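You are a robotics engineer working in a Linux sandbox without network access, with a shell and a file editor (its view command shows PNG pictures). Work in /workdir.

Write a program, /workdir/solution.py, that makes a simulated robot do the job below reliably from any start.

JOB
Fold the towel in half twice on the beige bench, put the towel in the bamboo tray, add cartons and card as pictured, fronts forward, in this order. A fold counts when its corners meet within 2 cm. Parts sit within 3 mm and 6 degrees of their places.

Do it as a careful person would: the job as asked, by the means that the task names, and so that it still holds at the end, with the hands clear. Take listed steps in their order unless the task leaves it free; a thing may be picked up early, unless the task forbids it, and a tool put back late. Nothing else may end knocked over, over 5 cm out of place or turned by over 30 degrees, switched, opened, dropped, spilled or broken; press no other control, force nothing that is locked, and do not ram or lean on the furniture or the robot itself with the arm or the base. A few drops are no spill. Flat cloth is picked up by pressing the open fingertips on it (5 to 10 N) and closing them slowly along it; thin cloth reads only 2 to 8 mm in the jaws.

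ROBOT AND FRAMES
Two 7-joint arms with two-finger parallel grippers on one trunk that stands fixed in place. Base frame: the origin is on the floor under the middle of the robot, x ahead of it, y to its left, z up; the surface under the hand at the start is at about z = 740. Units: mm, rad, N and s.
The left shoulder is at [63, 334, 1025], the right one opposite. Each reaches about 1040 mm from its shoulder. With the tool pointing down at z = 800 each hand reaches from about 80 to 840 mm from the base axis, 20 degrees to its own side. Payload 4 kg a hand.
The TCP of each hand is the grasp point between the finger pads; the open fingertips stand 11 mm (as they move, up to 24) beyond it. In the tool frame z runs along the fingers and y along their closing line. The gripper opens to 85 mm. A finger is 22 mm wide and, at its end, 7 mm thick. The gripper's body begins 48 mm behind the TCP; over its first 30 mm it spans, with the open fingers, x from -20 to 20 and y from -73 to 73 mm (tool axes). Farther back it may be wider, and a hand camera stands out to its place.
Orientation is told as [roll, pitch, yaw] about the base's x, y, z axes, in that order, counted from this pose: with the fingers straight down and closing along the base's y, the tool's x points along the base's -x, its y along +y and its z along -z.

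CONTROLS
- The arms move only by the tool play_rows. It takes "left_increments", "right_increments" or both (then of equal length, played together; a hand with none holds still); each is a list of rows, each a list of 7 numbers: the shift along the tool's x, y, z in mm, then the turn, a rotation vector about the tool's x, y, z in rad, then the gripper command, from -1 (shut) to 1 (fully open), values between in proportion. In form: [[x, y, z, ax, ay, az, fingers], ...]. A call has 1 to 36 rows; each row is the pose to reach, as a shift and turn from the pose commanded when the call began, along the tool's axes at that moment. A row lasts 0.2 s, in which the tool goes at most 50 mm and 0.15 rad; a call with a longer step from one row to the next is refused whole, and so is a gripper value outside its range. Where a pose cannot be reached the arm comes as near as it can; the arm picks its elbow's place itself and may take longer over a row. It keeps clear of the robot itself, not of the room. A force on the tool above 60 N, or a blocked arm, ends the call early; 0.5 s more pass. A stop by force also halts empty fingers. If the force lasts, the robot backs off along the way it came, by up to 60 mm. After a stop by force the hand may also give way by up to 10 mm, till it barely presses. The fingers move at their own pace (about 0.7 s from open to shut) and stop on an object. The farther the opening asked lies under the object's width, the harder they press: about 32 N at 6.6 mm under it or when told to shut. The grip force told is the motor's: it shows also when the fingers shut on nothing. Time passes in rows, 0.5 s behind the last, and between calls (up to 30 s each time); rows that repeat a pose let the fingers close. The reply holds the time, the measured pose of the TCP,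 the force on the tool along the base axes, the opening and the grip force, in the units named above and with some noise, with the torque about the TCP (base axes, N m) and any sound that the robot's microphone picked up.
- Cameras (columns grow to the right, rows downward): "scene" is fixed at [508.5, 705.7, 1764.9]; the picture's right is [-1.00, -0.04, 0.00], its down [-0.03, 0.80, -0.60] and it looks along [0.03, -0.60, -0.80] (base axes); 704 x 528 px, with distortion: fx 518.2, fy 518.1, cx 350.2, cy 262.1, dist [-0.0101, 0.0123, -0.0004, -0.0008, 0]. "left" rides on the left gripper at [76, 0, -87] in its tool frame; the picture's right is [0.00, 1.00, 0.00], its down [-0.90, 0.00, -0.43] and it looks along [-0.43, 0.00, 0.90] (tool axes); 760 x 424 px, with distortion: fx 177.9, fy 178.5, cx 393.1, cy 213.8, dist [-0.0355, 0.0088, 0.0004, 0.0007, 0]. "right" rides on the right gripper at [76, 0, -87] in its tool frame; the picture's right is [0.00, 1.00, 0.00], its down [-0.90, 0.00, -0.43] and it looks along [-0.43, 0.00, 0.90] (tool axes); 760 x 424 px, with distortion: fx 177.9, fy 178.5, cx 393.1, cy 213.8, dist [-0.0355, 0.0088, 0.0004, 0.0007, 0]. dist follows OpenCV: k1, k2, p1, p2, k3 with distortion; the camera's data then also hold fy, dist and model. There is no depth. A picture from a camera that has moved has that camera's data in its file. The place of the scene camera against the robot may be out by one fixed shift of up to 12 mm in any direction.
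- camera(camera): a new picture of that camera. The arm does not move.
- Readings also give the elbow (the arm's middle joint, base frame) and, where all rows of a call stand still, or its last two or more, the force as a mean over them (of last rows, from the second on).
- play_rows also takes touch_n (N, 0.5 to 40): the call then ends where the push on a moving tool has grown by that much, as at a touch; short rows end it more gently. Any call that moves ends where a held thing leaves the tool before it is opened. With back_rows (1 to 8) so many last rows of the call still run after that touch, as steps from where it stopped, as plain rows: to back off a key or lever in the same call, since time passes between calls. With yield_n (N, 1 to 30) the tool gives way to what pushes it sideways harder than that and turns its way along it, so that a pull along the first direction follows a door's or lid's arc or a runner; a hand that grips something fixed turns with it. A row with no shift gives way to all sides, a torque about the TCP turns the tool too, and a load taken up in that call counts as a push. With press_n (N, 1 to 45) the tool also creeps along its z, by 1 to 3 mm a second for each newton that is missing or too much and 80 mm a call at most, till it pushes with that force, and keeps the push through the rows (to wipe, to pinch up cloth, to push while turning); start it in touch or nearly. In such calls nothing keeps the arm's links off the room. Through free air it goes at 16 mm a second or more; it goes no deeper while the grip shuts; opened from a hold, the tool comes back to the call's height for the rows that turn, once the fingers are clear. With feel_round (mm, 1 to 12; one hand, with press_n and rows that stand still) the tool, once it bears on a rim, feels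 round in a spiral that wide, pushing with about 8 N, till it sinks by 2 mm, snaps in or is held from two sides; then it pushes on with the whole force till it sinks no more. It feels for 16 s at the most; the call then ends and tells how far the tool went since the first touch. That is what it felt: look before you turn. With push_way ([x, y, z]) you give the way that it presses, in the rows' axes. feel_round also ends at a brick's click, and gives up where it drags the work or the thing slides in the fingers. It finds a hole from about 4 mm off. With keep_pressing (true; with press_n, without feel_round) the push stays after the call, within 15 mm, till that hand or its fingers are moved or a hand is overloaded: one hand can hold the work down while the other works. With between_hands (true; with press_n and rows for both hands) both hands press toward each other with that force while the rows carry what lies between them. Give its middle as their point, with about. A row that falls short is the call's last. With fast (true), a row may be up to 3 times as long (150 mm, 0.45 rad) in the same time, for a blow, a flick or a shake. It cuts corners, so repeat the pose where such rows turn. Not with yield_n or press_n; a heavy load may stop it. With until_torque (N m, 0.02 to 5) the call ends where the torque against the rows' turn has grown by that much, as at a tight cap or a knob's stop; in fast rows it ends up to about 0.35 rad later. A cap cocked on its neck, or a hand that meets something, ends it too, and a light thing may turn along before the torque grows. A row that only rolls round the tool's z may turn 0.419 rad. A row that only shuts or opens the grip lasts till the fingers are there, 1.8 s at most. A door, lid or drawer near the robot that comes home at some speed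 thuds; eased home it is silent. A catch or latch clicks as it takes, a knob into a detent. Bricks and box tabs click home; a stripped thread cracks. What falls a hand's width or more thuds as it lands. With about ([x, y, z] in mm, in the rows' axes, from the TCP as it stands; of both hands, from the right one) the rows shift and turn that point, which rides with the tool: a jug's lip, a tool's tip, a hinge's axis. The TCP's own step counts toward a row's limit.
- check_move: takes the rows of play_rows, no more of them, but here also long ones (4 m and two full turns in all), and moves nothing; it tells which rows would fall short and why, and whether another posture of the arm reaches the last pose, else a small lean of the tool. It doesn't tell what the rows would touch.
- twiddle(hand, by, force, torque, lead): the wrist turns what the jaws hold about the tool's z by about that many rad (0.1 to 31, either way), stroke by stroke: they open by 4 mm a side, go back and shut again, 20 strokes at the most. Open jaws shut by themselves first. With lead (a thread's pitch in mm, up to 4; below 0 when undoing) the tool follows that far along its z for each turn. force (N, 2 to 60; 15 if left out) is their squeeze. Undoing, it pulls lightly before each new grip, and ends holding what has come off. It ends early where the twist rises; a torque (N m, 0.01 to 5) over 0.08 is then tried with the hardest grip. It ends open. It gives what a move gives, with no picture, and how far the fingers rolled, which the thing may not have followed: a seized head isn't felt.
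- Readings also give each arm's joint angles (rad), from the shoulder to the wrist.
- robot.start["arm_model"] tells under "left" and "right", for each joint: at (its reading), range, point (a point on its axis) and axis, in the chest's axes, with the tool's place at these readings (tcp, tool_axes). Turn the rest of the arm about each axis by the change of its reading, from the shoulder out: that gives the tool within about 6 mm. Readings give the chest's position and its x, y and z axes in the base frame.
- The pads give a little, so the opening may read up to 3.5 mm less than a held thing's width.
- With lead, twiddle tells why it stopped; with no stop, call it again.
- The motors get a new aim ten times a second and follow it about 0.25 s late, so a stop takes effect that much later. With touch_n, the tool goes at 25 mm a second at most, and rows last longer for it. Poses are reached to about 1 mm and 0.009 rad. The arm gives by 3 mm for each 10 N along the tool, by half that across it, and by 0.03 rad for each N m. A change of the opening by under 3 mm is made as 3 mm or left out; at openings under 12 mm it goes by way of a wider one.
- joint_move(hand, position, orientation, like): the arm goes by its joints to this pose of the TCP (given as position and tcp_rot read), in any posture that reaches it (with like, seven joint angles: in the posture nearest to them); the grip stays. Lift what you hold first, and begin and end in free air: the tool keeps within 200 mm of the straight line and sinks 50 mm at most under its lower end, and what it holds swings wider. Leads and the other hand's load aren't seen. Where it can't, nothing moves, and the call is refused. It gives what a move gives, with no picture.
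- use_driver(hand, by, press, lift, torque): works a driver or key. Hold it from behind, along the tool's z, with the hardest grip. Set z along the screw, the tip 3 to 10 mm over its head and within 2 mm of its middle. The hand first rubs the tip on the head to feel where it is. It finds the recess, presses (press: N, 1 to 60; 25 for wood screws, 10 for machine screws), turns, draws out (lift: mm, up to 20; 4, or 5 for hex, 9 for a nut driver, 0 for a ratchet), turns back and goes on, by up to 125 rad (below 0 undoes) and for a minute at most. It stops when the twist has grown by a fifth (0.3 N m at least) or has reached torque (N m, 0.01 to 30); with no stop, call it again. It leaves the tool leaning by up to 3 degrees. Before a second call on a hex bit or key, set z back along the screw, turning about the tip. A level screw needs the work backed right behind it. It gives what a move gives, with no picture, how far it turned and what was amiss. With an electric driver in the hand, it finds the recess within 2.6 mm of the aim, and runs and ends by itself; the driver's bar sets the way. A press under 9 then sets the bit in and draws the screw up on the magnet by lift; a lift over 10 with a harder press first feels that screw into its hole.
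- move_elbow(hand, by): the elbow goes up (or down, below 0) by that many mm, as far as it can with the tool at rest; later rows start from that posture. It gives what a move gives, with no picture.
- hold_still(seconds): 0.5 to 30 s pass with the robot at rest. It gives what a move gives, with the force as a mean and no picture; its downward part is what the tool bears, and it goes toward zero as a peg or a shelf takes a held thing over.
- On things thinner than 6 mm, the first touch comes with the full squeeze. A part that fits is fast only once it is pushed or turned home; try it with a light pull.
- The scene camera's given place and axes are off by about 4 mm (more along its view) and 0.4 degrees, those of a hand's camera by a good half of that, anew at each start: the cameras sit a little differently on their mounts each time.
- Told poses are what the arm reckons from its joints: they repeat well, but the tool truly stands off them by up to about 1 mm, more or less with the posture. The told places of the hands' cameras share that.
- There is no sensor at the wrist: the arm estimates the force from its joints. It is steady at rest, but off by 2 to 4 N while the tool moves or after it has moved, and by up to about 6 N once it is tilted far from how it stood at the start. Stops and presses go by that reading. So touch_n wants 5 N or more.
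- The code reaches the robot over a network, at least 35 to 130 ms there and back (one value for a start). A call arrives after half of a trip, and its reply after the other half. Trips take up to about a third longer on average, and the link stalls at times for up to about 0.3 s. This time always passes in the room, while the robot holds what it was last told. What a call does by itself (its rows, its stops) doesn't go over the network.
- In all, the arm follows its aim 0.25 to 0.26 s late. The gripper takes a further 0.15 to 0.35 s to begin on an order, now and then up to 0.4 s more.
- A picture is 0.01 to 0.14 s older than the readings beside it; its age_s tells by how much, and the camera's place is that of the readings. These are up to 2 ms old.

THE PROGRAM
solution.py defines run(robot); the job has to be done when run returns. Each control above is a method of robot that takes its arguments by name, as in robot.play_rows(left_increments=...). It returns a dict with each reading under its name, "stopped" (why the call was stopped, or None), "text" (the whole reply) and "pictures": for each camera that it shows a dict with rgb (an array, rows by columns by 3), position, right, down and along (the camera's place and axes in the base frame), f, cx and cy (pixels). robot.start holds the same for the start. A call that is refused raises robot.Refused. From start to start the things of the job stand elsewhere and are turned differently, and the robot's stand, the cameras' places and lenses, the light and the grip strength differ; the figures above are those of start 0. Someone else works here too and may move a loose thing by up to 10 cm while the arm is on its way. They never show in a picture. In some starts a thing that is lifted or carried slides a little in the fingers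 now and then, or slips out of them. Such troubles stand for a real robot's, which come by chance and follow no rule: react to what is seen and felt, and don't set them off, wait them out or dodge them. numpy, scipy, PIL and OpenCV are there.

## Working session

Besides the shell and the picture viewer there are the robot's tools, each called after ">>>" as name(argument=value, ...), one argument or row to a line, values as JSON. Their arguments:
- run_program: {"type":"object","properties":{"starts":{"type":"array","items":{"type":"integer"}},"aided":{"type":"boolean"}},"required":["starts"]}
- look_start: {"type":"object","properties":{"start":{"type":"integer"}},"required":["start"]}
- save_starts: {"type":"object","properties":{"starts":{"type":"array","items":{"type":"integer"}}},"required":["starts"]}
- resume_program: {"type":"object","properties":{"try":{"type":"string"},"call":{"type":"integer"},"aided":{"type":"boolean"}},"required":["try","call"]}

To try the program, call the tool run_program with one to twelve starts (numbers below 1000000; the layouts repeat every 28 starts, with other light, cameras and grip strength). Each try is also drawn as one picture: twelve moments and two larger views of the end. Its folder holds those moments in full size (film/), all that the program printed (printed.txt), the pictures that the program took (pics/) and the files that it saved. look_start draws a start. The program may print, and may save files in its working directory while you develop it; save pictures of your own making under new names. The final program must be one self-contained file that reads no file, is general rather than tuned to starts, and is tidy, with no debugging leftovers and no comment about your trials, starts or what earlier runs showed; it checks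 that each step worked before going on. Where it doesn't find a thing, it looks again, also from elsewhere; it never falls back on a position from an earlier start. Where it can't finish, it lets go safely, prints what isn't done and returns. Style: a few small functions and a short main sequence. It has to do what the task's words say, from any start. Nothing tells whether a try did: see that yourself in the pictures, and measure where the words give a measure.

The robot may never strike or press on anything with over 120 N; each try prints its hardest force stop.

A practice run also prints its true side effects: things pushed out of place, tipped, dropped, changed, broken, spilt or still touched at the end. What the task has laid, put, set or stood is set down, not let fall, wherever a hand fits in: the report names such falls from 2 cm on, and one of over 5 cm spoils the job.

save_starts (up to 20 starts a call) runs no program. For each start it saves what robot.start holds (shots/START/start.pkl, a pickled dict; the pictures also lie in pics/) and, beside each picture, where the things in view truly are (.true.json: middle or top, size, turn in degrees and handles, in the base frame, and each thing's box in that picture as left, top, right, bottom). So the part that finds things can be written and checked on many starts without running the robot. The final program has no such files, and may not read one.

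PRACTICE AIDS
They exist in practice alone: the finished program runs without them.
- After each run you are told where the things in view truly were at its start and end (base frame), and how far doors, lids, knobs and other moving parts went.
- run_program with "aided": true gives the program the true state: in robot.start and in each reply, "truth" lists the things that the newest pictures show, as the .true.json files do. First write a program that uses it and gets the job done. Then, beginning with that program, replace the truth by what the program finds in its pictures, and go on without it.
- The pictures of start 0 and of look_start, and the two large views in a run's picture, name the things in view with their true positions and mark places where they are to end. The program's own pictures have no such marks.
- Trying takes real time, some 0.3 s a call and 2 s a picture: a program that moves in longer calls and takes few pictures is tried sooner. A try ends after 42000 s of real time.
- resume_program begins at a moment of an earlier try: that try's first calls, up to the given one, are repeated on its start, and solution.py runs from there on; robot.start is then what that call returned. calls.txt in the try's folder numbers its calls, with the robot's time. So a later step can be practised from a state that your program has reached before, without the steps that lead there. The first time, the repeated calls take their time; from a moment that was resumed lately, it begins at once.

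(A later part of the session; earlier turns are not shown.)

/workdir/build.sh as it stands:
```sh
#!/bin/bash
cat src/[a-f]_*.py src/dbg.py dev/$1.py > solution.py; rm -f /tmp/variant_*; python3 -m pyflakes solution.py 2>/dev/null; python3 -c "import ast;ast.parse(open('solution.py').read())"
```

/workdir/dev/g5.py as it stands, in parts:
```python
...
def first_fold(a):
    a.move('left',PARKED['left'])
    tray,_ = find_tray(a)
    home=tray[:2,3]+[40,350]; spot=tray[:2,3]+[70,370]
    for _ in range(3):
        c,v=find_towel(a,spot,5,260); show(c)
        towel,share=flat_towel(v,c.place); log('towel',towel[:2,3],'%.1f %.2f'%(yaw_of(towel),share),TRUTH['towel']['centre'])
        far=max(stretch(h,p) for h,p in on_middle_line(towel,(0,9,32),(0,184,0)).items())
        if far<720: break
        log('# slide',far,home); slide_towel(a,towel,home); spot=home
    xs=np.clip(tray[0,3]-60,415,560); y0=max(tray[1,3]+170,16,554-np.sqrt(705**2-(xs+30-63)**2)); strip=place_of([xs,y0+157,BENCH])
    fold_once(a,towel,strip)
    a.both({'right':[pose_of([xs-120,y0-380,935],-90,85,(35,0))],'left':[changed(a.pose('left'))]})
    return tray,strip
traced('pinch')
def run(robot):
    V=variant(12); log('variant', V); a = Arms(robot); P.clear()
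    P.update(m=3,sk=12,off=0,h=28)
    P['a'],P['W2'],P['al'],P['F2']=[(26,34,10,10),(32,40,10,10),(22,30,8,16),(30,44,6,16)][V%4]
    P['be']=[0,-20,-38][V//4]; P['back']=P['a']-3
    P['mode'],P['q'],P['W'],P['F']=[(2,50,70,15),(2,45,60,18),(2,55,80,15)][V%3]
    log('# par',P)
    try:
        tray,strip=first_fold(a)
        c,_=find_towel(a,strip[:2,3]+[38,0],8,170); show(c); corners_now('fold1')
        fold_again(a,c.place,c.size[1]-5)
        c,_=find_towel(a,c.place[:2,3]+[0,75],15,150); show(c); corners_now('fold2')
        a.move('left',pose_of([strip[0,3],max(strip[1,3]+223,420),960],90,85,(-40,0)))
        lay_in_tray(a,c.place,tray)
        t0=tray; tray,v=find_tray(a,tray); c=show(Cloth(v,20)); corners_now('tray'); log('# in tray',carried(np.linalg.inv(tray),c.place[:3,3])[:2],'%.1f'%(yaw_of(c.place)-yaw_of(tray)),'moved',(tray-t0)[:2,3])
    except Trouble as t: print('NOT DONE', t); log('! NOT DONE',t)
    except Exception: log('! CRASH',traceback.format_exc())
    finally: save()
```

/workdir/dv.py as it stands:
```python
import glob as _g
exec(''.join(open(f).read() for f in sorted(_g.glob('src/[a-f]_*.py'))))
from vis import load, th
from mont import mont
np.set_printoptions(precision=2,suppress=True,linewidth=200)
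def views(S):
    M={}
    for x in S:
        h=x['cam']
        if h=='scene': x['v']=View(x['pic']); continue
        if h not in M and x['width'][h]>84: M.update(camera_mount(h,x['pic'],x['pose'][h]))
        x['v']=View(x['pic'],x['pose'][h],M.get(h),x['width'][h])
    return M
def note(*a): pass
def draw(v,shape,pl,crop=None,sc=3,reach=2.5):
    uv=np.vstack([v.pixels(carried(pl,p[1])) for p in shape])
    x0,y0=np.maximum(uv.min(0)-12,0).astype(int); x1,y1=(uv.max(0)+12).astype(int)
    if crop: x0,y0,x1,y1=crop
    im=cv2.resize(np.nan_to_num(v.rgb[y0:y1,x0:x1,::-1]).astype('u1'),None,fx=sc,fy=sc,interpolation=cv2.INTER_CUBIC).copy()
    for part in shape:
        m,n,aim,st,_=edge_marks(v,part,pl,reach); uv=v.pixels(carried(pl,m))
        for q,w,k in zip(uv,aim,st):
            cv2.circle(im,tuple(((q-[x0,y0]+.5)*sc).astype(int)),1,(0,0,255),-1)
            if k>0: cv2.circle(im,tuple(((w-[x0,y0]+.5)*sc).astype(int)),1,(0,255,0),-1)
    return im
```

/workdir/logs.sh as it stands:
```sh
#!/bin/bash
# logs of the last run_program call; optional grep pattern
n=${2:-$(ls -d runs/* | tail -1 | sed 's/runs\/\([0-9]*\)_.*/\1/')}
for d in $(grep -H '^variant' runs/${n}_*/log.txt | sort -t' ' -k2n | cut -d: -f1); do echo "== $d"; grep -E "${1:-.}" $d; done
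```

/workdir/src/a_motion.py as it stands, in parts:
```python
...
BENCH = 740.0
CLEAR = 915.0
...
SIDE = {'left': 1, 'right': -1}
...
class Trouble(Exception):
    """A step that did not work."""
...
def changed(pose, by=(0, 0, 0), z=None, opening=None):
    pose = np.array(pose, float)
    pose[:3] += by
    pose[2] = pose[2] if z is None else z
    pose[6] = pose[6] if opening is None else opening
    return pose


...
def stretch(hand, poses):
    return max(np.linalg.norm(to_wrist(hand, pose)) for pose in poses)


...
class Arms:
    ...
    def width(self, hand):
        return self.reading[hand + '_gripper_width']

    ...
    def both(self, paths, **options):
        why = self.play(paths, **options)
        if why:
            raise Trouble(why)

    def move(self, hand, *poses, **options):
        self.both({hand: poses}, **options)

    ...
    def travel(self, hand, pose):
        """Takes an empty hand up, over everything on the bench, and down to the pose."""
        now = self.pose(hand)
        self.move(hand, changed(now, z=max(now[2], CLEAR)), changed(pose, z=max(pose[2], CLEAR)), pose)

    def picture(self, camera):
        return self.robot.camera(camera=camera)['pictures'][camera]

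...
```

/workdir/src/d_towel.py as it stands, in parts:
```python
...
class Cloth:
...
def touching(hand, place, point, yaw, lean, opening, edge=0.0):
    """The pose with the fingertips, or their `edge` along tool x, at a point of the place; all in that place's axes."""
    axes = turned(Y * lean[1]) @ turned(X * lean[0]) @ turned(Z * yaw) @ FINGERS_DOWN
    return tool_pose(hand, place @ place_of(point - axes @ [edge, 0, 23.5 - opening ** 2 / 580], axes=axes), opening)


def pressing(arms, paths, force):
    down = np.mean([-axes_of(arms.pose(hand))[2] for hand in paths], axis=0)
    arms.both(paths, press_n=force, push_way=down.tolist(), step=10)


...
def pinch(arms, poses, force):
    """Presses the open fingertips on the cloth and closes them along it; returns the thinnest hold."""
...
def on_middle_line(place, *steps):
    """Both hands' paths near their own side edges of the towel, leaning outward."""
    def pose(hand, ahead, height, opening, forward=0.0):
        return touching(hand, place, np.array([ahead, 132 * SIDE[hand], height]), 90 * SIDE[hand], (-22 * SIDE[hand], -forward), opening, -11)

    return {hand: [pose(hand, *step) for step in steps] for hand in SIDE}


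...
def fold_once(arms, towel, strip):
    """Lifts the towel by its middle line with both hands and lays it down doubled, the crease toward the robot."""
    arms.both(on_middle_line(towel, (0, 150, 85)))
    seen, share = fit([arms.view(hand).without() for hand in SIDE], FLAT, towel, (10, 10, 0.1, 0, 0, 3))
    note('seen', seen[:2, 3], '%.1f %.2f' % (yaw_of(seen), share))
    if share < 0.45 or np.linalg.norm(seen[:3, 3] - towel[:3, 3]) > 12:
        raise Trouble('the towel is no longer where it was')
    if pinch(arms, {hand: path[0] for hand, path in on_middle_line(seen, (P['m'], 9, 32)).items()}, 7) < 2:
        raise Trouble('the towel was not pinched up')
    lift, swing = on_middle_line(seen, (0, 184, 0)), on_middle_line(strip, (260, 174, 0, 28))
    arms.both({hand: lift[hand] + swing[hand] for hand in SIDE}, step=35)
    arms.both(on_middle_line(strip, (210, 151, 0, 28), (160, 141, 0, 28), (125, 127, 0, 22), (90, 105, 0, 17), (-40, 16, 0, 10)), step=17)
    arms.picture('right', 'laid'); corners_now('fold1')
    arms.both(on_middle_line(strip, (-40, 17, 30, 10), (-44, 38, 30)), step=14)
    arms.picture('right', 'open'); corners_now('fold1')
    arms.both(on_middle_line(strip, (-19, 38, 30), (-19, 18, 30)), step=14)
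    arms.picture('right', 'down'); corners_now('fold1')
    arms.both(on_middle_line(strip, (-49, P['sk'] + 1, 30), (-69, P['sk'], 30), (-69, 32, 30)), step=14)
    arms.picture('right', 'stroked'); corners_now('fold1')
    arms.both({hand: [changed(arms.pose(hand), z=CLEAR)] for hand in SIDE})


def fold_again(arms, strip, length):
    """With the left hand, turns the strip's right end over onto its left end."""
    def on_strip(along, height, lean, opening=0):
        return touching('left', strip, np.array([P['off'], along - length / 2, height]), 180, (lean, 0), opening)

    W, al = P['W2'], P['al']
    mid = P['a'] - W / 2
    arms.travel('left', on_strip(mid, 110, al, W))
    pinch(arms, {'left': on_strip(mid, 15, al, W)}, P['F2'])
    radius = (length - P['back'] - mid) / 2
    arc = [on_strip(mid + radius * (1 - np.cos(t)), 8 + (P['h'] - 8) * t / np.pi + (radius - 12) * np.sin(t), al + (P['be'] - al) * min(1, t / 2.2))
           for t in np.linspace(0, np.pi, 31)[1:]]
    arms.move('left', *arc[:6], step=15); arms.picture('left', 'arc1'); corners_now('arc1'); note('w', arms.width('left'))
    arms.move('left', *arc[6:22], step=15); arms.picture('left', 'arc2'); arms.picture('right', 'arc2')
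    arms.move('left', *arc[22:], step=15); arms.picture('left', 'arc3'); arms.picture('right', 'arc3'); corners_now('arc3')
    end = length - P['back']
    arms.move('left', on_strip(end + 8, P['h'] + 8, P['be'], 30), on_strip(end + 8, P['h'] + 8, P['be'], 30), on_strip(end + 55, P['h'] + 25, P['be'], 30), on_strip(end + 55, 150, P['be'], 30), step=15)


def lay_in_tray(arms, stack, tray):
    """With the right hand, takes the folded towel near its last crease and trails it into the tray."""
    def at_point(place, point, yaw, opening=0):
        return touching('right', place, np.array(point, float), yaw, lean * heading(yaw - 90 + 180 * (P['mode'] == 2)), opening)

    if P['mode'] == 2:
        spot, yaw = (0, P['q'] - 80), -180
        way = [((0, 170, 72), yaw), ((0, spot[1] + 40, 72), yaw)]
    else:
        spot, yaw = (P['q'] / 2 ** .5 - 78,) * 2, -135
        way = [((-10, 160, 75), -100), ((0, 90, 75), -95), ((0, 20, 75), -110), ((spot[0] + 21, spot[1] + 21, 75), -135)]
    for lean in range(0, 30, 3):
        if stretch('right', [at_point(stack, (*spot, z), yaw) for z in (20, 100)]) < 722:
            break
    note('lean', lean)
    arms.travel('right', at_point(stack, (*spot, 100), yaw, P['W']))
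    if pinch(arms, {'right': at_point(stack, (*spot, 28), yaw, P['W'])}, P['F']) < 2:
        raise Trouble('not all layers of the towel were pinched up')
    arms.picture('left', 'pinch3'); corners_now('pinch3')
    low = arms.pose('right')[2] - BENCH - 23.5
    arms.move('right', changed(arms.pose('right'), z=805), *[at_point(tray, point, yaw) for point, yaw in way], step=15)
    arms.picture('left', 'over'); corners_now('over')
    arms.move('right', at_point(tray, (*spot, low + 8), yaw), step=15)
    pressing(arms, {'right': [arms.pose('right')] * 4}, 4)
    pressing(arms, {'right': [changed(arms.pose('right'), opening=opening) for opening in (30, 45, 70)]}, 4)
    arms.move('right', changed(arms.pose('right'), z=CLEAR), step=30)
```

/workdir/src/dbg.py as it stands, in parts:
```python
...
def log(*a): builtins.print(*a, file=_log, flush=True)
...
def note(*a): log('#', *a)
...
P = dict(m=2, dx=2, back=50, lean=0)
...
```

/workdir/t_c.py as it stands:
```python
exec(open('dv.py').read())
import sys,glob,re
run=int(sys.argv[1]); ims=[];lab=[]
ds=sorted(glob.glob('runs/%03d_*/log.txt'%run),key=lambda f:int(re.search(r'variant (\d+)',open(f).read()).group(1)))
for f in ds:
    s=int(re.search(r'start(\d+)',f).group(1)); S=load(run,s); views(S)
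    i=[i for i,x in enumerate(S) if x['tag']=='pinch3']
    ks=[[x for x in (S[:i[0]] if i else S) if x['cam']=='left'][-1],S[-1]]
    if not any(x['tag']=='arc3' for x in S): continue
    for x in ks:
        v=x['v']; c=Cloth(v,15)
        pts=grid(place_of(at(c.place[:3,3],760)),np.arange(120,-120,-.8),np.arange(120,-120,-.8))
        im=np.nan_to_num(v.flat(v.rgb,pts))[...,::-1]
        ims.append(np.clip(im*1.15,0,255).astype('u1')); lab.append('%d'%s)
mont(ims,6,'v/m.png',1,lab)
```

View /workdir/v/m.png

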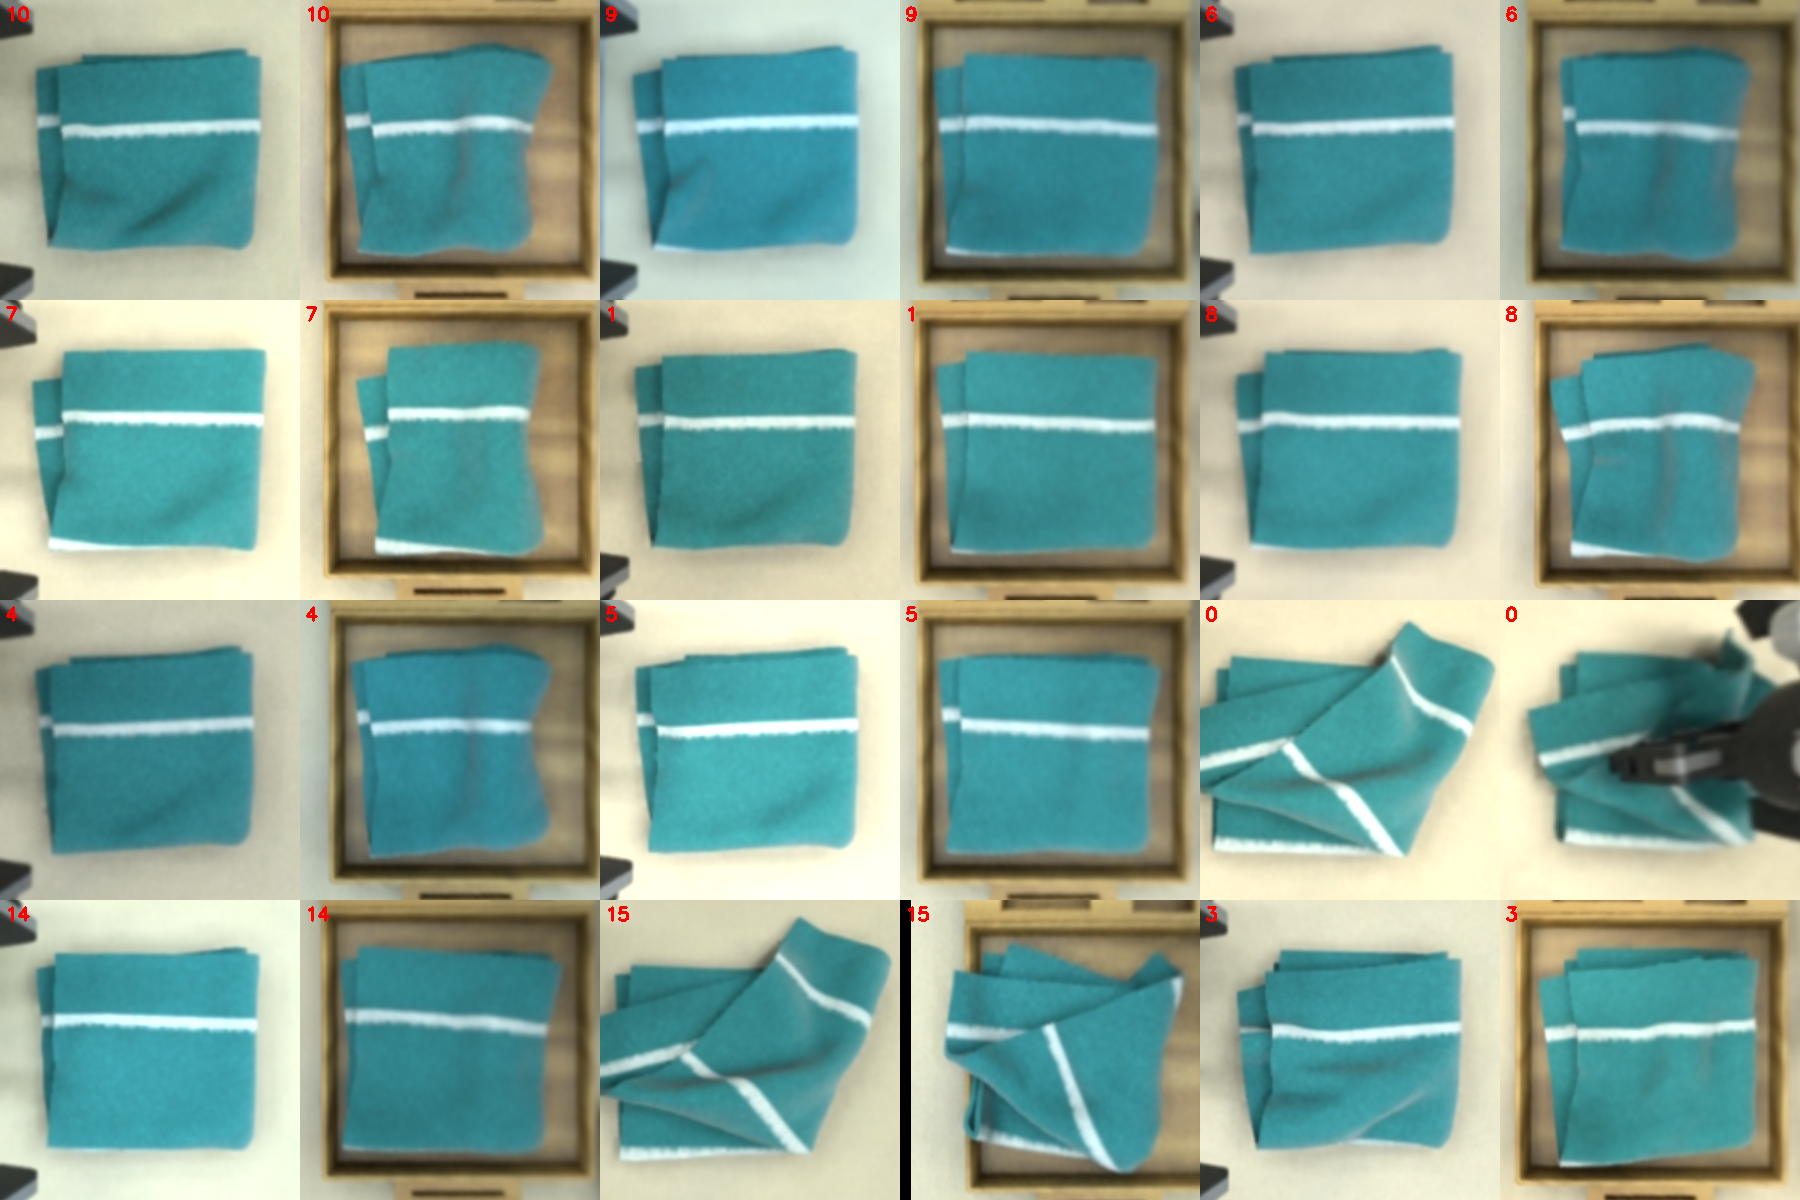

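```bash
cd /workdir && python3 - <<'EOF'
s=open('src/d_towel.py').read()
a=s.index("    arms.picture('right', 'laid')"); b=s.index("    arms.both({hand: [changed(arms.pose(hand), z=CLEAR)] for hand in SIDE})\n\n\ndef fold_again")
s=s[:a]+"    arms.both(on_middle_line(strip, (-40, 17, 30, 10), (-44, 38, 30), *P['stroke']), step=14)\n"+s[b:]
s=s.replace("{hand: path[0] for hand, path in on_middle_line(seen, (P['m'], 9, 32)).items()}","{hand: on_middle_line(seen, (P[hand], 9, 32))[hand][0] for hand in SIDE}")
s=s.replace("return touching('left', strip, np.array([P['off'], along","return touching('left', strip, np.array([P['off'] + P['dx'] * along / length, along")
s=s.replace("; arms.picture('left', 'arc2'); arms.picture('right', 'arc2')","")
a=s.index("def lay_in_tray")
s=s[:a]+'''def lay_in_tray(arms, stack, tray):
    """With the right hand, takes the folded towel near its last crease and trails it into the tray."""
    def at_point(place, along, height, opening=0, tilt=0):
        return touching('right', place, np.array([0, along - 80.0, height]), -180, (tilt, -lean), opening)

    q, W, al = P['q'], P['W'], P['al3']
    for lean in range(0, 30, 3):
        if stretch('right', [at_point(stack, q, z) for z in (20, 100)]) < 722:
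            break
    note('lean', lean)
    arms.travel('right', at_point(stack, q, 100, W, al))
    if pinch(arms, {'right': at_point(stack, q, 28, W, al)}, P['F']) < 2:
        raise Trouble('not all layers of the towel were pinched up')
    low = arms.pose('right')[2] - BENCH - 23.5
    q = max(q + P['dq'], 12); h = P['h3']
    arms.move('right', changed(arms.pose('right'), z=805), at_point(tray, 250, h), at_point(tray, q + 40, h), step=15)
    arms.picture('left', 'pinch3'); note('w', arms.width('right'))
    arms.move('right', at_point(tray, q, low + 10), step=15)
    if al:
        arms.move('right', at_point(tray, q + 3, low + 14, 34), at_point(tray, q + 3, low + 14, 34))
    else:
        pressing(arms, {'right': [arms.pose('right')] * 4}, P['F4'])
        pressing(arms, {'right': [changed(arms.pose('right'), opening=opening) for opening in (30, 45, W + 8)]}, P['F4'])
    arms.move('right', changed(arms.pose('right'), z=CLEAR), step=30)
'''
open('src/d_towel.py','w').write(s)
g=open('dev/g5.py').read()
a=g.index("    P.update(m=3"); b=g.index("    try:\n        tray,strip")
g=g[:a]+'''    P.update(off=0,dx=4,h=28,left=3,right=[-1,-4,-1,-8][V%4],dq=0,h3=72,F4=4)
    P['a'],P['W2'],P['al'],P['F2']=[(23,30,8,16),(26,36,8,18),(20,28,8,20)][V%3]
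    P['be']=[-20,-35][V//6]; P['back']=P['a']+16
    P['q'],P['W'],P['al3'],P['F']=[(45,60,0,18),(38,50,0,20),(32,50,0,18),(15,60,20,14),(10,50,25,14),(20,60,12,18)][V//2]
    log('# par',*P.values())
    P['stroke']=[(-19, 38, 30), (-19, 18, 30), (-49, 13, 30), (-69, 12, 30), (-69, 32, 30)]*(V%2)
'''+g[b:]
open('dev/g5.py','w').write(g)
EOF
./build.sh g5; cat > g.sh <<'EOF'
#!/bin/bash
./logs.sh 'GAP|!|Error|# par|# w|> pinch|in tray' $1 | grep -v 'GAP arc\|GAP over' | sed -E "s/top-bottom //; s/ at \[[^]]*\]//; s/, /,/g; s/rel \[\[0,0,[0-9]*\],//; s/\]\] top/]/; s/> pinch = /p/; s/# //; s/GAP ?//; s/\.0\b//g; s/== runs\/[0-9]*_start([0-9]*).*/@\1/" | tr '\n' ' ' | tr '@' '\n'; echo
EOF
chmod +x g.sh
```

```text
(no output)
```

>>> run_program(
  starts=[14,15,0,1,3,4,5,6,7,8,9,10],
  aided=true,
)

```text
start 14: the program ran to its end; ended at 153 s after 75 calls; force stops 0; side effects: none; picture: runs/023_start14/film.png
truly, at the start (base frame, mm): towel middle [747.0, 225.0, 743.0], its own corners [[573.0, 363.0, 745.0], [608.0, 51.0, 743.0], [923.0, 89.0, 743.0], [887.0, 399.0, 743.0]], 100% lying open; beige bench top [865.0, 70.0, 740.0], turned -90.0 degrees; bamboo tray top [623.0, -152.0, 745.0], turned -90.0 degrees; price card middle [521.0, -297.0, 776.0], turned -176.0 degrees; small cream carton middle [690.0, -330.0, 785.0], turned 152.0 degrees; large wash carton middle [504.0, -381.0, 807.0], turned 176.0 degrees; price card rest middle [521.0, -297.0, 751.0], turned -176.0 degrees; bamboo tray middle [644.0, -152.0, 755.0], turned -90.0 degrees
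truly, at the end (base frame, mm): towel middle [628.0, -145.0, 757.0], its own corners [[710.0, -76.0, 748.0], [709.0, -91.0, 767.0], [712.0, -76.0, 759.0], [717.0, -79.0, 753.0]], 26% lying open; beige bench top [865.0, 70.0, 740.0], turned -90.0 degrees; bamboo tray top [623.0, -152.0, 745.0], turned -90.0 degrees; price card middle [521.0, -297.0, 776.0], turned -176.0 degrees; small cream carton middle [690.0, -330.0, 785.0], turned 152.0 degrees; large wash carton middle [504.0, -381.0, 807.0], turned 176.0 degrees; bamboo tray middle [644.0, -152.0, 755.0], turned -90.0 degrees; price card rest middle [521.0, -297.0, 751.0], turned -176.0 degrees

start 15: the program ran to its end; ended at 117 s after 52 calls; force stops 0; side effects: none; picture: runs/023_start15/film.png
truly, at the start (base frame, mm): towel middle [677.0, 185.0, 743.0], its own corners [[532.0, 354.0, 745.0], [508.0, 41.0, 743.0], [825.0, 18.0, 743.0], [847.0, 330.0, 743.0]], 100% lying open; beige bench top [865.0, 20.0, 740.0], turned -90.0 degrees; bamboo tray top [623.0, -202.0, 745.0], turned -90.0 degrees; price card middle [544.0, -380.0, 776.0], turned -177.0 degrees; small cream carton middle [765.0, -378.0, 785.0], turned -124.0 degrees; large wash carton middle [665.0, -380.0, 807.0], turned -45.0 degrees; bamboo tray middle [644.0, -202.0, 755.0], turned -90.0 degrees
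truly, at the end (base frame, mm): towel middle [612.0, -203.0, 759.0], its own corners [[668.0, -116.0, 748.0], [696.0, -191.0, 794.0], [672.0, -103.0, 757.0], [676.0, -116.0, 753.0]], 26% lying open; beige bench top [865.0, 20.0, 740.0], turned -90.0 degrees; bamboo tray top [623.0, -202.0, 745.0], turned -90.0 degrees; price card middle [544.0, -380.0, 776.0], turned -177.0 degrees; small cream carton middle [765.0, -378.0, 785.0], turned -124.0 degrees; large wash carton middle [665.0, -380.0, 807.0], turned -45.0 degrees; bamboo tray middle [644.0, -202.0, 755.0], turned -90.0 degrees; price card rest middle [544.0, -380.0, 751.0], turned -177.0 degrees; leaflet middle [1059.0, -142.0, 873.0], turned -108.0 degrees

start 0: the program ran to its end; ended at 112 s after 50 calls; force stops 0; side effects: none; picture: runs/023_start0/film.png
truly, at the start (base frame, mm): towel middle [617.0, 112.0, 743.0], its own corners [[423.0, 222.0, 745.0], [506.0, -81.0, 743.0], [812.0, 5.0, 743.0], [728.0, 306.0, 743.0]], 100% lying open; beige bench top [815.0, -30.0, 740.0], turned -90.0 degrees; bamboo tray top [573.0, -252.0, 745.0], turned -90.0 degrees; price card middle [474.0, -442.0, 776.0], turned 169.0 degrees; small cream carton middle [756.0, -421.0, 785.0], turned 124.0 degrees; large wash carton middle [592.0, -397.0, 807.0], turned -86.0 degrees; price card rest middle [474.0, -442.0, 751.0], turned 169.0 degrees; bamboo tray middle [594.0, -252.0, 755.0], turned -90.0 degrees
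truly, at the end (base frame, mm): towel middle [569.0, -241.0, 757.0], its own corners [[638.0, -162.0, 748.0], [634.0, -171.0, 768.0], [647.0, -158.0, 759.0], [644.0, -159.0, 753.0]], 26% lying open; beige bench top [815.0, -30.0, 740.0], turned -90.0 degrees; bamboo tray top [573.0, -252.0, 745.0], turned -90.0 degrees; price card middle [474.0, -442.0, 776.0], turned 169.0 degrees; small cream carton middle [756.0, -421.0, 785.0], turned 124.0 degrees; large wash carton middle [592.0, -397.0, 807.0], turned -86.0 degrees; bamboo tray middle [594.0, -252.0, 755.0], turned -90.0 degrees; price card rest middle [474.0, -442.0, 751.0], turned 169.0 degrees

start 1: the program ran to its end; ended at 116 s after 48 calls; force stops 0; side effects: none; picture: runs/023_start1/film.png
truly, at the start (base frame, mm): towel middle [524.0, 121.0, 743.0], its own corners [[333.0, 235.0, 745.0], [408.0, -69.0, 743.0], [716.0, 8.0, 743.0], [640.0, 312.0, 743.0]], 100% lying open; beige bench top [715.0, -30.0, 740.0], turned -90.0 degrees; bamboo tray top [473.0, -252.0, 745.0], turned -90.0 degrees; price card middle [403.0, -424.0, 776.0], turned 172.0 degrees; small cream carton middle [722.0, -379.0, 785.0], turned 31.0 degrees; large wash carton middle [497.0, -431.0, 807.0], turned 138.0 degrees; price card rest middle [403.0, -424.0, 751.0], turned 172.0 degrees; header card middle [715.0, -689.0, 841.0], turned 0.0 degrees; bamboo tray middle [494.0, -252.0, 755.0], turned -90.0 degrees; lane divider middle [715.0, -730.0, 798.0], turned 0.0 degrees; card rest middle [715.0, -710.0, 755.0], turned 0.0 degrees; new bud box middle [630.0, -835.0, 778.0], turned -86.0 degrees
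truly, at the end (base frame, mm): towel middle [474.0, -263.0, 757.0], its own corners [[545.0, -184.0, 748.0], [557.0, -203.0, 766.0], [553.0, -185.0, 759.0], [549.0, -187.0, 753.0]], 25% lying open; beige bench top [715.0, -30.0, 740.0], turned -90.0 degrees; bamboo tray top [473.0, -252.0, 745.0], turned -90.0 degrees; price card middle [403.0, -424.0, 776.0], turned 172.0 degrees; small cream carton middle [722.0, -379.0, 785.0], turned 31.0 degrees; large wash carton middle [497.0, -431.0, 807.0], turned 138.0 degrees; bamboo tray middle [494.0, -252.0, 755.0], turned -90.0 degrees; price card rest middle [403.0, -424.0, 751.0], turned 172.0 degrees

start 3: the program ran to its end; ended at 112 s after 49 calls; force stops 0; side effects: none; picture: runs/023_start3/film.png
truly, at the start (base frame, mm): towel middle [526.0, 126.0, 743.0], its own corners [[338.0, 245.0, 745.0], [405.0, -61.0, 743.0], [715.0, 9.0, 743.0], [647.0, 314.0, 743.0]], 100% lying open; beige bench top [715.0, -30.0, 740.0], turned -90.0 degrees; bamboo tray top [473.0, -252.0, 745.0], turned -90.0 degrees; price card middle [388.0, -424.0, 776.0], turned 162.0 degrees; small cream carton middle [663.0, -411.0, 785.0], turned 87.0 degrees; large wash carton middle [511.0, -423.0, 807.0], turned 144.0 degrees; price card rest middle [388.0, -424.0, 751.0], turned 162.0 degrees; bamboo tray middle [494.0, -252.0, 755.0], turned -90.0 degrees; header card middle [715.0, -689.0, 841.0], turned 0.0 degrees
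truly, at the end (base frame, mm): towel middle [469.0, -258.0, 757.0], its own corners [[541.0, -171.0, 748.0], [557.0, -224.0, 764.0], [530.0, -169.0, 760.0], [551.0, -180.0, 752.0]], 28% lying open; beige bench top [715.0, -30.0, 740.0], turned -90.0 degrees; bamboo tray top [473.0, -252.0, 745.0], turned -90.0 degrees; price card middle [388.0, -424.0, 776.0], turned 162.0 degrees; small cream carton middle [663.0, -411.0, 785.0], turned 87.0 degrees; large wash carton middle [511.0, -423.0, 807.0], turned 144.0 degrees; bamboo tray middle [494.0, -252.0, 755.0], turned -90.0 degrees; price card rest middle [388.0, -424.0, 751.0], turned 162.0 degrees

start 4: the program ran to its end; ended at 117 s after 50 calls; force stops 0; side effects: none; picture: runs/023_start4/film.png
truly, at the start (base frame, mm): towel middle [578.0, 143.0, 743.0], its own corners [[384.0, 252.0, 745.0], [468.0, -51.0, 743.0], [772.0, 36.0, 747.0], [688.0, 337.0, 743.0]], 100% lying open; beige bench top [715.0, 20.0, 740.0], turned -90.0 degrees; bamboo tray top [473.0, -202.0, 745.0], turned -90.0 degrees; price card middle [404.0, -374.0, 776.0], turned -147.0 degrees; small cream carton middle [732.0, -422.0, 785.0], turned -94.0 degrees; large wash carton middle [579.0, -371.0, 807.0], turned -95.0 degrees; new bud box middle [630.0, -785.0, 778.0], turned -86.0 degrees; bamboo tray middle [494.0, -202.0, 755.0], turned -90.0 degrees; header card middle [715.0, -639.0, 841.0], turned 0.0 degrees; price card rest middle [404.0, -374.0, 751.0], turned -147.0 degrees
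truly, at the end (base frame, mm): towel middle [468.0, -207.0, 758.0], its own corners [[541.0, -140.0, 748.0], [532.0, -134.0, 766.0], [548.0, -120.0, 758.0], [541.0, -131.0, 753.0]], 27% lying open; beige bench top [715.0, 20.0, 740.0], turned -90.0 degrees; bamboo tray top [473.0, -202.0, 745.0], turned -90.0 degrees; price card middle [404.0, -374.0, 776.0], turned -147.0 degrees; small cream carton middle [732.0, -422.0, 785.0], turned -94.0 degrees; large wash carton middle [579.0, -371.0, 807.0], turned -95.0 degrees; bamboo tray middle [494.0, -202.0, 755.0], turned -90.0 degrees; price card rest middle [404.0, -374.0, 751.0], turned -147.0 degrees; leaflet middle [900.0, -143.0, 873.0], turned -74.0 degrees

start 5: the program ran to its end; ended at 110 s after 52 calls; force stops 0; side effects: none; picture: runs/023_start5/film.png
truly, at the start (base frame, mm): towel middle [650.0, 209.0, 743.0], its own corners [[480.0, 353.0, 745.0], [505.0, 40.0, 743.0], [822.0, 67.0, 743.0], [795.0, 379.0, 743.0]], 100% lying open; beige bench top [865.0, 20.0, 740.0], turned -90.0 degrees; bamboo tray top [623.0, -202.0, 745.0], turned -90.0 degrees; price card middle [555.0, -375.0, 776.0], turned 157.0 degrees; small cream carton middle [759.0, -373.0, 785.0], turned 21.0 degrees; large wash carton middle [654.0, -386.0, 807.0], turned -5.0 degrees
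truly, at the end (base frame, mm): towel middle [616.0, -195.0, 759.0], its own corners [[674.0, -104.0, 748.0], [678.0, -125.0, 767.0], [676.0, -103.0, 759.0], [679.0, -110.0, 753.0]], 25% lying open; beige bench top [865.0, 20.0, 740.0], turned -90.0 degrees; bamboo tray top [623.0, -202.0, 745.0], turned -90.0 degrees; price card middle [555.0, -375.0, 776.0], turned 157.0 degrees; small cream carton middle [759.0, -373.0, 785.0], turned 21.0 degrees; large wash carton middle [654.0, -386.0, 807.0], turned -5.0 degrees; bamboo tray middle [644.0, -202.0, 755.0], turned -90.0 degrees; price card rest middle [555.0, -375.0, 751.0], turned 157.0 degrees

start 6: the program ran to its end; ended at 121 s after 50 calls; force stops 0; side effects: none; picture: runs/023_start6/film.png
truly, at the start (base frame, mm): towel middle [623.0, 165.0, 743.0], its own corners [[454.0, 309.0, 745.0], [478.0, -4.0, 743.0], [795.0, 23.0, 743.0], [768.0, 334.0, 743.0]], 100% lying open; beige bench top [765.0, 20.0, 740.0], turned -90.0 degrees; bamboo tray top [523.0, -202.0, 745.0], turned -90.0 degrees; price card middle [552.0, -389.0, 776.0], turned 165.0 degrees; small cream carton middle [698.0, -367.0, 785.0], turned -73.0 degrees; large wash carton middle [422.0, -434.0, 807.0], turned -178.0 degrees; price card rest middle [552.0, -389.0, 751.0], turned 165.0 degrees; bamboo tray middle [544.0, -202.0, 755.0], turned -90.0 degrees; header card middle [765.0, -639.0, 841.0], turned 0.0 degrees
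truly, at the end (base frame, mm): towel middle [514.0, -182.0, 760.0], its own corners [[577.0, -88.0, 785.0], [622.0, -259.0, 748.0], [555.0, -92.0, 802.0], [582.0, -94.0, 792.0]], 32% lying open; beige bench top [765.0, 20.0, 740.0], turned -90.0 degrees; bamboo tray top [523.0, -202.0, 745.0], turned -90.0 degrees; price card middle [552.0, -389.0, 776.0], turned 165.0 degrees; small cream carton middle [698.0, -367.0, 785.0], turned -73.0 degrees; large wash carton middle [422.0, -434.0, 807.0], turned -178.0 degrees; bamboo tray middle [544.0, -202.0, 755.0], turned -90.0 degrees; price card rest middle [552.0, -389.0, 751.0], turned 165.0 degrees; leaflet middle [925.0, -77.0, 873.0], turned -94.0 degrees

start 7: the program ran to its end; ended at 109 s after 50 calls; force stops 0; side effects: none; picture: runs/023_start7/film.png
truly, at the start (base frame, mm): towel middle [504.0, 204.0, 743.0], its own corners [[318.0, 326.0, 745.0], [381.0, 18.0, 743.0], [692.0, 84.0, 743.0], [627.0, 390.0, 743.0]], 100% lying open; beige bench top [665.0, 20.0, 740.0], turned -90.0 degrees; bamboo tray top [423.0, -202.0, 745.0], turned -90.0 degrees; price card middle [328.0, -382.0, 776.0], turned -167.0 degrees; small cream carton middle [472.0, -424.0, 785.0], turned -136.0 degrees; large wash carton middle [609.0, -399.0, 807.0], turned -103.0 degrees; new bud box middle [580.0, -785.0, 778.0], turned -86.0 degrees; bamboo tray middle [444.0, -202.0, 755.0], turned -90.0 degrees; leaflet middle [865.0, -66.0, 873.0], turned -78.0 degrees; header card middle [665.0, -639.0, 841.0], turned 0.0 degrees
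truly, at the end (base frame, mm): towel middle [421.0, -207.0, 758.0], its own corners [[489.0, -136.0, 748.0], [504.0, -138.0, 765.0], [498.0, -120.0, 757.0], [495.0, -135.0, 753.0]], 27% lying open; beige bench top [665.0, 20.0, 740.0], turned -90.0 degrees; bamboo tray top [423.0, -202.0, 745.0], turned -90.0 degrees; price card middle [328.0, -382.0, 776.0], turned -167.0 degrees; small cream carton middle [472.0, -424.0, 785.0], turned -136.0 degrees; large wash carton middle [609.0, -399.0, 807.0], turned -103.0 degrees; bamboo tray middle [444.0, -202.0, 755.0], turned -90.0 degrees; price card rest middle [328.0, -382.0, 751.0], turned -167.0 degrees

start 8: the program ran to its end; ended at 110 s after 51 calls; force stops 0; side effects: none; picture: runs/023_start8/film.png
truly, at the start (base frame, mm): towel middle [609.0, 125.0, 743.0], its own corners [[422.0, 245.0, 745.0], [487.0, -62.0, 743.0], [798.0, 7.0, 743.0], [731.0, 312.0, 743.0]], 100% lying open; beige bench top [765.0, -30.0, 740.0], turned -90.0 degrees; bamboo tray top [523.0, -252.0, 745.0], turned -90.0 degrees; price card middle [487.0, -408.0, 776.0], turned 180.0 degrees; small cream carton middle [753.0, -345.0, 785.0], turned -110.0 degrees; large wash carton middle [617.0, -409.0, 807.0], turned -164.0 degrees; price card rest middle [487.0, -408.0, 751.0], turned 180.0 degrees; bamboo tray middle [544.0, -252.0, 755.0], turned -90.0 degrees; header card middle [765.0, -689.0, 841.0], turned 0.0 degrees
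truly, at the end (base frame, mm): towel middle [516.0, -261.0, 757.0], its own corners [[580.0, -179.0, 748.0], [570.0, -187.0, 766.0], [600.0, -180.0, 754.0], [581.0, -172.0, 754.0]], 27% lying open; beige bench top [765.0, -30.0, 740.0], turned -90.0 degrees; bamboo tray top [523.0, -252.0, 745.0], turned -90.0 degrees; price card middle [487.0, -408.0, 776.0], turned 180.0 degrees; small cream carton middle [753.0, -345.0, 785.0], turned -110.0 degrees; large wash carton middle [617.0, -409.0, 807.0], turned -164.0 degrees; bamboo tray middle [544.0, -252.0, 755.0], turned -90.0 degrees; price card rest middle [487.0, -408.0, 751.0], turned 180.0 degrees

start 9: the program ran to its end; ended at 111 s after 52 calls; force stops 0; side effects: none; picture: runs/023_start9/film.png
truly, at the start (base frame, mm): towel middle [494.0, 117.0, 743.0], its own corners [[324.0, 260.0, 745.0], [350.0, -53.0, 743.0], [667.0, -24.0, 743.0], [638.0, 288.0, 743.0]], 100% lying open; beige bench top [665.0, -80.0, 740.0], turned -90.0 degrees; bamboo tray top [423.0, -302.0, 745.0], turned -90.0 degrees; price card middle [330.0, -455.0, 776.0], turned -166.0 degrees; small cream carton middle [513.0, -485.0, 785.0], turned -134.0 degrees; large wash carton middle [638.0, -426.0, 807.0], turned 122.0 degrees; price card rest middle [330.0, -455.0, 751.0], turned -166.0 degrees; bamboo tray middle [444.0, -302.0, 755.0], turned -90.0 degrees; header card middle [665.0, -739.0, 841.0], turned 0.0 degrees; lane divider middle [665.0, -780.0, 798.0], turned 0.0 degrees; card rest middle [665.0, -760.0, 755.0], turned 0.0 degrees
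truly, at the end (base frame, mm): towel middle [426.0, -306.0, 757.0], its own corners [[498.0, -226.0, 748.0], [501.0, -246.0, 767.0], [500.0, -226.0, 759.0], [501.0, -226.0, 753.0]], 25% lying open; beige bench top [665.0, -80.0, 740.0], turned -90.0 degrees; bamboo tray top [423.0, -302.0, 745.0], turned -90.0 degrees; price card middle [330.0, -455.0, 776.0], turned -166.0 degrees; small cream carton middle [513.0, -485.0, 785.0], turned -134.0 degrees; large wash carton middle [638.0, -426.0, 807.0], turned 122.0 degrees; bamboo tray middle [444.0, -302.0, 755.0], turned -90.0 degrees; price card rest middle [330.0, -455.0, 751.0], turned -166.0 degrees

start 10: the program ran to its end; ended at 101 s after 49 calls; force stops 0; side effects: none; picture: runs/023_start10/film.png
truly, at the start (base frame, mm): towel middle [507.0, 238.0, 743.0], its own corners [[329.0, 371.0, 745.0], [373.0, 60.0, 743.0], [687.0, 107.0, 743.0], [641.0, 416.0, 743.0]], 100% lying open; beige bench top [665.0, 120.0, 740.0], turned -90.0 degrees; bamboo tray top [423.0, -102.0, 745.0], turned -90.0 degrees; price card middle [335.0, -291.0, 776.0], turned 174.0 degrees; small cream carton middle [667.0, -275.0, 785.0], turned 3.0 degrees; large wash carton middle [585.0, -337.0, 807.0], turned 108.0 degrees; bamboo tray middle [444.0, -102.0, 755.0], turned -90.0 degrees; price card rest middle [335.0, -291.0, 751.0], turned 174.0 degrees; header card middle [665.0, -539.0, 841.0], turned 0.0 degrees; leaflet middle [868.0, -73.0, 873.0], turned -83.0 degrees
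truly, at the end (base frame, mm): towel middle [421.0, -95.0, 758.0], its own corners [[488.0, -18.0, 748.0], [493.0, -26.0, 766.0], [493.0, -4.0, 758.0], [495.0, -18.0, 753.0]], 27% lying open; beige bench top [665.0, 120.0, 740.0], turned -90.0 degrees; bamboo tray top [423.0, -102.0, 745.0], turned -90.0 degrees; price card middle [335.0, -291.0, 776.0], turned 174.0 degrees; small cream carton middle [667.0, -275.0, 785.0], turned 3.0 degrees; large wash carton middle [585.0, -337.0, 807.0], turned 108.0 degrees; bamboo tray middle [444.0, -102.0, 755.0], turned -90.0 degrees; price card rest middle [335.0, -291.0, 751.0], turned 174.0 degrees
```

```bash
cd /workdir; ./g.sh; python3 t_e.py 023; python3 t_c.py 23
```

```text
15 par 0 4 28 3 -1 0 72 4 23 30 8 16 -20 39 45 60 0 18 p5.20 1 right [4,0,7] left [5,-1,5] top 765 p4.00 w 3.1 fold2 103 [21,-83,41],[-1,18,13],[6,-1,8] 786 p21.60 w 18 tray 91 [28,-75,54],[4,13,17],[8,0,13] 794 in tray [-8.8  7. ] 5.4 moved [-5.9 -0.6] 
5 par 0 4 28 3 -4 0 72 4 26 36 8 18 -20 42 45 60 0 18 p3.60 1 right [2,-3,6] left [4,-2,5] top 757 p7.30 w 4 fold2 19 [-2,-9,22],[-1,10,14],[4,-2,8] 775 p17.50 w 15.8 tray 22 [4,-21,27],[2,1,19],[5,-6,13] 783 in tray [-9.2  5.2] 8.9 moved [ 0.1 -0.1] 
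7 par 0 4 28 3 -1 0 72 4 20 28 8 20 -20 36 38 50 0 20 p3.50 1 right [2,-1,6] left [4,-1,5] top 762 p4.00 w 3.5 fold2 17 [9,-1,20],[7,16,13],[5,-1,8] 772 p16.70 w 15.2 tray 19 [15,-2,25],[9,16,17],[6,1,13] 776 in tray [1.2 0.6] 0 moved [ 0.1 -0.4] 
0 par 0 4 28 3 -8 0 72 4 23 30 8 16 -20 39 38 50 0 20 p4.40 1 right [24,7,2] left [3,5,5] top 756 p7.60 w 4 fold2 18 [-10,-5,21],[4,6,14],[3,5,8] 775 p16.40 w 15.2 tray 18 [-4,-9,28],[9,4,19],[6,3,13] 780 in tray [-3.7  9.3] 1.9 moved [-0.1 -0.3] 
14 par 0 4 28 3 -1 0 72 4 26 36 8 18 -20 42 32 50 0 18 p4.00 1 right [3,0,7] left [5,0,5] top 767 p8.10 w 4 fold2 15 [-2,-11,22],[-3,4,15],[4,0,8] 780 p42.00 w 14.4 tray 15 [-1,-15,27],[2,0,19],[7,-3,13] 782 in tray [4.7 4. ] -1.6 moved [-0.1 -0. ] 
10 par 0 4 28 3 -4 0 72 4 20 28 8 20 -20 36 32 50 0 18 p3.60 1 right [2,1,7] left [6,0,5] top 754 p6.50 w 4 fold2 17 [2,-1,22],[3,16,13],[6,-1,8] 775 p15.70 w 14.4 tray 22 [5,-8,26],[5,14,18],[7,0,13] 779 in tray [-3.4  8.2] 3 moved [ 0.6 -0. ] 
1 par 0 4 28 3 -1 0 72 4 23 30 8 16 -35 39 15 60 20 14 p4.40 1 right [4,0,7] left [3,0,5] top 761 p3.60 w 3.6 fold2 16 [7,-13,21],[6,3,14],[4,0,8] 773 p9.60 w 8.8 tray 22 [12,-19,26],[8,-1,19],[4,-3,13] 777 in tray [ 3.1 -9. ] -0.1 moved [ 0.3 -0.1] 
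4 par 0 4 28 3 -8 0 72 4 26 36 8 18 -35 42 15 60 20 14 p3.60 1 right [32,14,0] left [1,11,5] top 757 p7.20 w 4.3 fold2 21 [-10,10,21],[4,21,13],[1,12,8] 778 p10.10 w 9.2 tray 21 [-9,6,26],[7,20,18],[0,9,13] 781 in tray [-0.   0.3] 0.1 moved [-0.1 -0.1] 
6 par 0 4 28 3 -1 0 72 4 20 28 8 20 -35 36 10 50 25 14 p4.00 1 right [4,0,6] left [6,0,5] top 765 p5.10 w 2.9 fold2 188 [36,-170,3],[-16,11,14],[5,0,8] 781 p20.30 w 6.1 tray 180 [45,-171,8],[-22,-4,62],[5,-6,52] 802 in tray [-12.1  18. ] 6.2 moved [-0.1 -1.1] 
3 par 0 4 28 3 -4 0 72 4 23 30 8 16 -35 39 10 50 25 14 p4.30 1 right [1,-1,6] left [8,-1,5] top 756 p8.10 w 4.3 fold2 66 [18,-46,16],[-18,9,14],[8,-2,8] 778 p11.10 w 8.9 tray 61 [16,-53,24],[-11,2,20],[10,-9,12] 777 in tray [ 1.4 -2.3] 0.1 moved [ 0.1 -0.2] 
9 par 0 4 28 3 -1 0 72 4 26 36 8 18 -35 42 20 60 12 18 p4.00 1 right [2,0,6] left [4,0,5] top 764 p8.10 w 4 fold2 17 [4,-10,22],[3,7,14],[4,0,8] 774 p14.80 w 11.2 tray 20 [3,-20,27],[2,0,19],[3,0,13] 781 in tray [ 1.9 -2.5] 0.8 moved [-2.6 -3.5] 
8 par 0 4 28 3 -8 0 72 4 20 28 8 20 -35 36 20 60 12 18 p4.80 1 right [37,17,0] left [2,16,4] top 755 p8.00 w 4.8 fold2 33 [-18,6,21],[15,8,13],[3,15,7] 771 p13.60 w 12.4 tray 31 [-10,-8,26],[20,-1,14],[1,7,14] 780 in tray [-0.1 -2.9] 2.6 moved [0.1 0.2] 
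023  4  pinch L 3.1 R -8.0 > L 3.1 R -7.8 | err -0.5 -1.0 -0.1 | off L 1 R 32 dy 14 | 3.6/35.9 5.2/6.6
023  8  pinch L 2.3 R -8.2 > L 2.3 R -7.0 | err -1.2 -0.4 -0.1 | off L 2 R 37 dy 17 | 5.6/3.9 4.8/3.7
023  0  pinch L 4.3 R -6.3 > L 4.3 R -5.0 | err 0.2 -2.0 0.1 | off L 3 R 24 dy 7 | 5.2/4.6 4.4/6.8
023  3  pinch L 2.1 R -4.8 > L 2.1 R -4.4 | err -1.3 -1.3 -0.2 | off L 8 R 1 dy -1 | 5.1/4.8 4.3/6.4
023  5  pinch L 3.3 R -4.6 > L 4.4 R -2.6 | err -0.5 -1.6 0.0 | off L 4 R 2 dy -3 | 3.6/32.8 5.0/8.8
023 14  pinch L 3.4 R -2.8 > L 3.4 R -1.2 | err -1.5 -1.4 -0.2 | off L 5 R 3 dy 0 | 4.0/23.7 4.4/23.8
023 10  pinch L 3.5 R -2.3 > L 4.9 R -1.3 | err 0.0 0.0 -0.2 | off L 6 R 2 dy 1 | 4.9/6.5 3.6/15.5
023  9  pinch L 1.3 R -2.3 > L 1.3 R -1.2 | err -2.8 -0.2 0.2 | off L 4 R 2 dy 0 | 4.8/7.3 4.0/28.4
023 15  pinch L 2.7 R -0.1 > L 4.6 R -0.1 | err -0.2 -1.2 0.3 | off L 5 R 4 dy 0 | 5.2/5.6 5.2/4.1
023  6  pinch L 3.0 R -0.5 > L 3.9 R 0.9 | err -1.3 -0.7 0.1 | off L 6 R 4 dy 0 | 5.1/3.9 4.0/20.7
023  1  pinch L 5.2 R 0.3 > L 5.3 R 1.2 | err 1.1 -1.5 -0.1 | off L 3 R 4 dy 0 | 5.2/5.6 4.4/7.8
023  7  pinch L 2.3 R 0.5 > L 3.3 R 1.2 | err -0.3 -0.0 0.4 | off L 4 R 2 dy -1 | 3.5/28.0 4.8/7.7
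```

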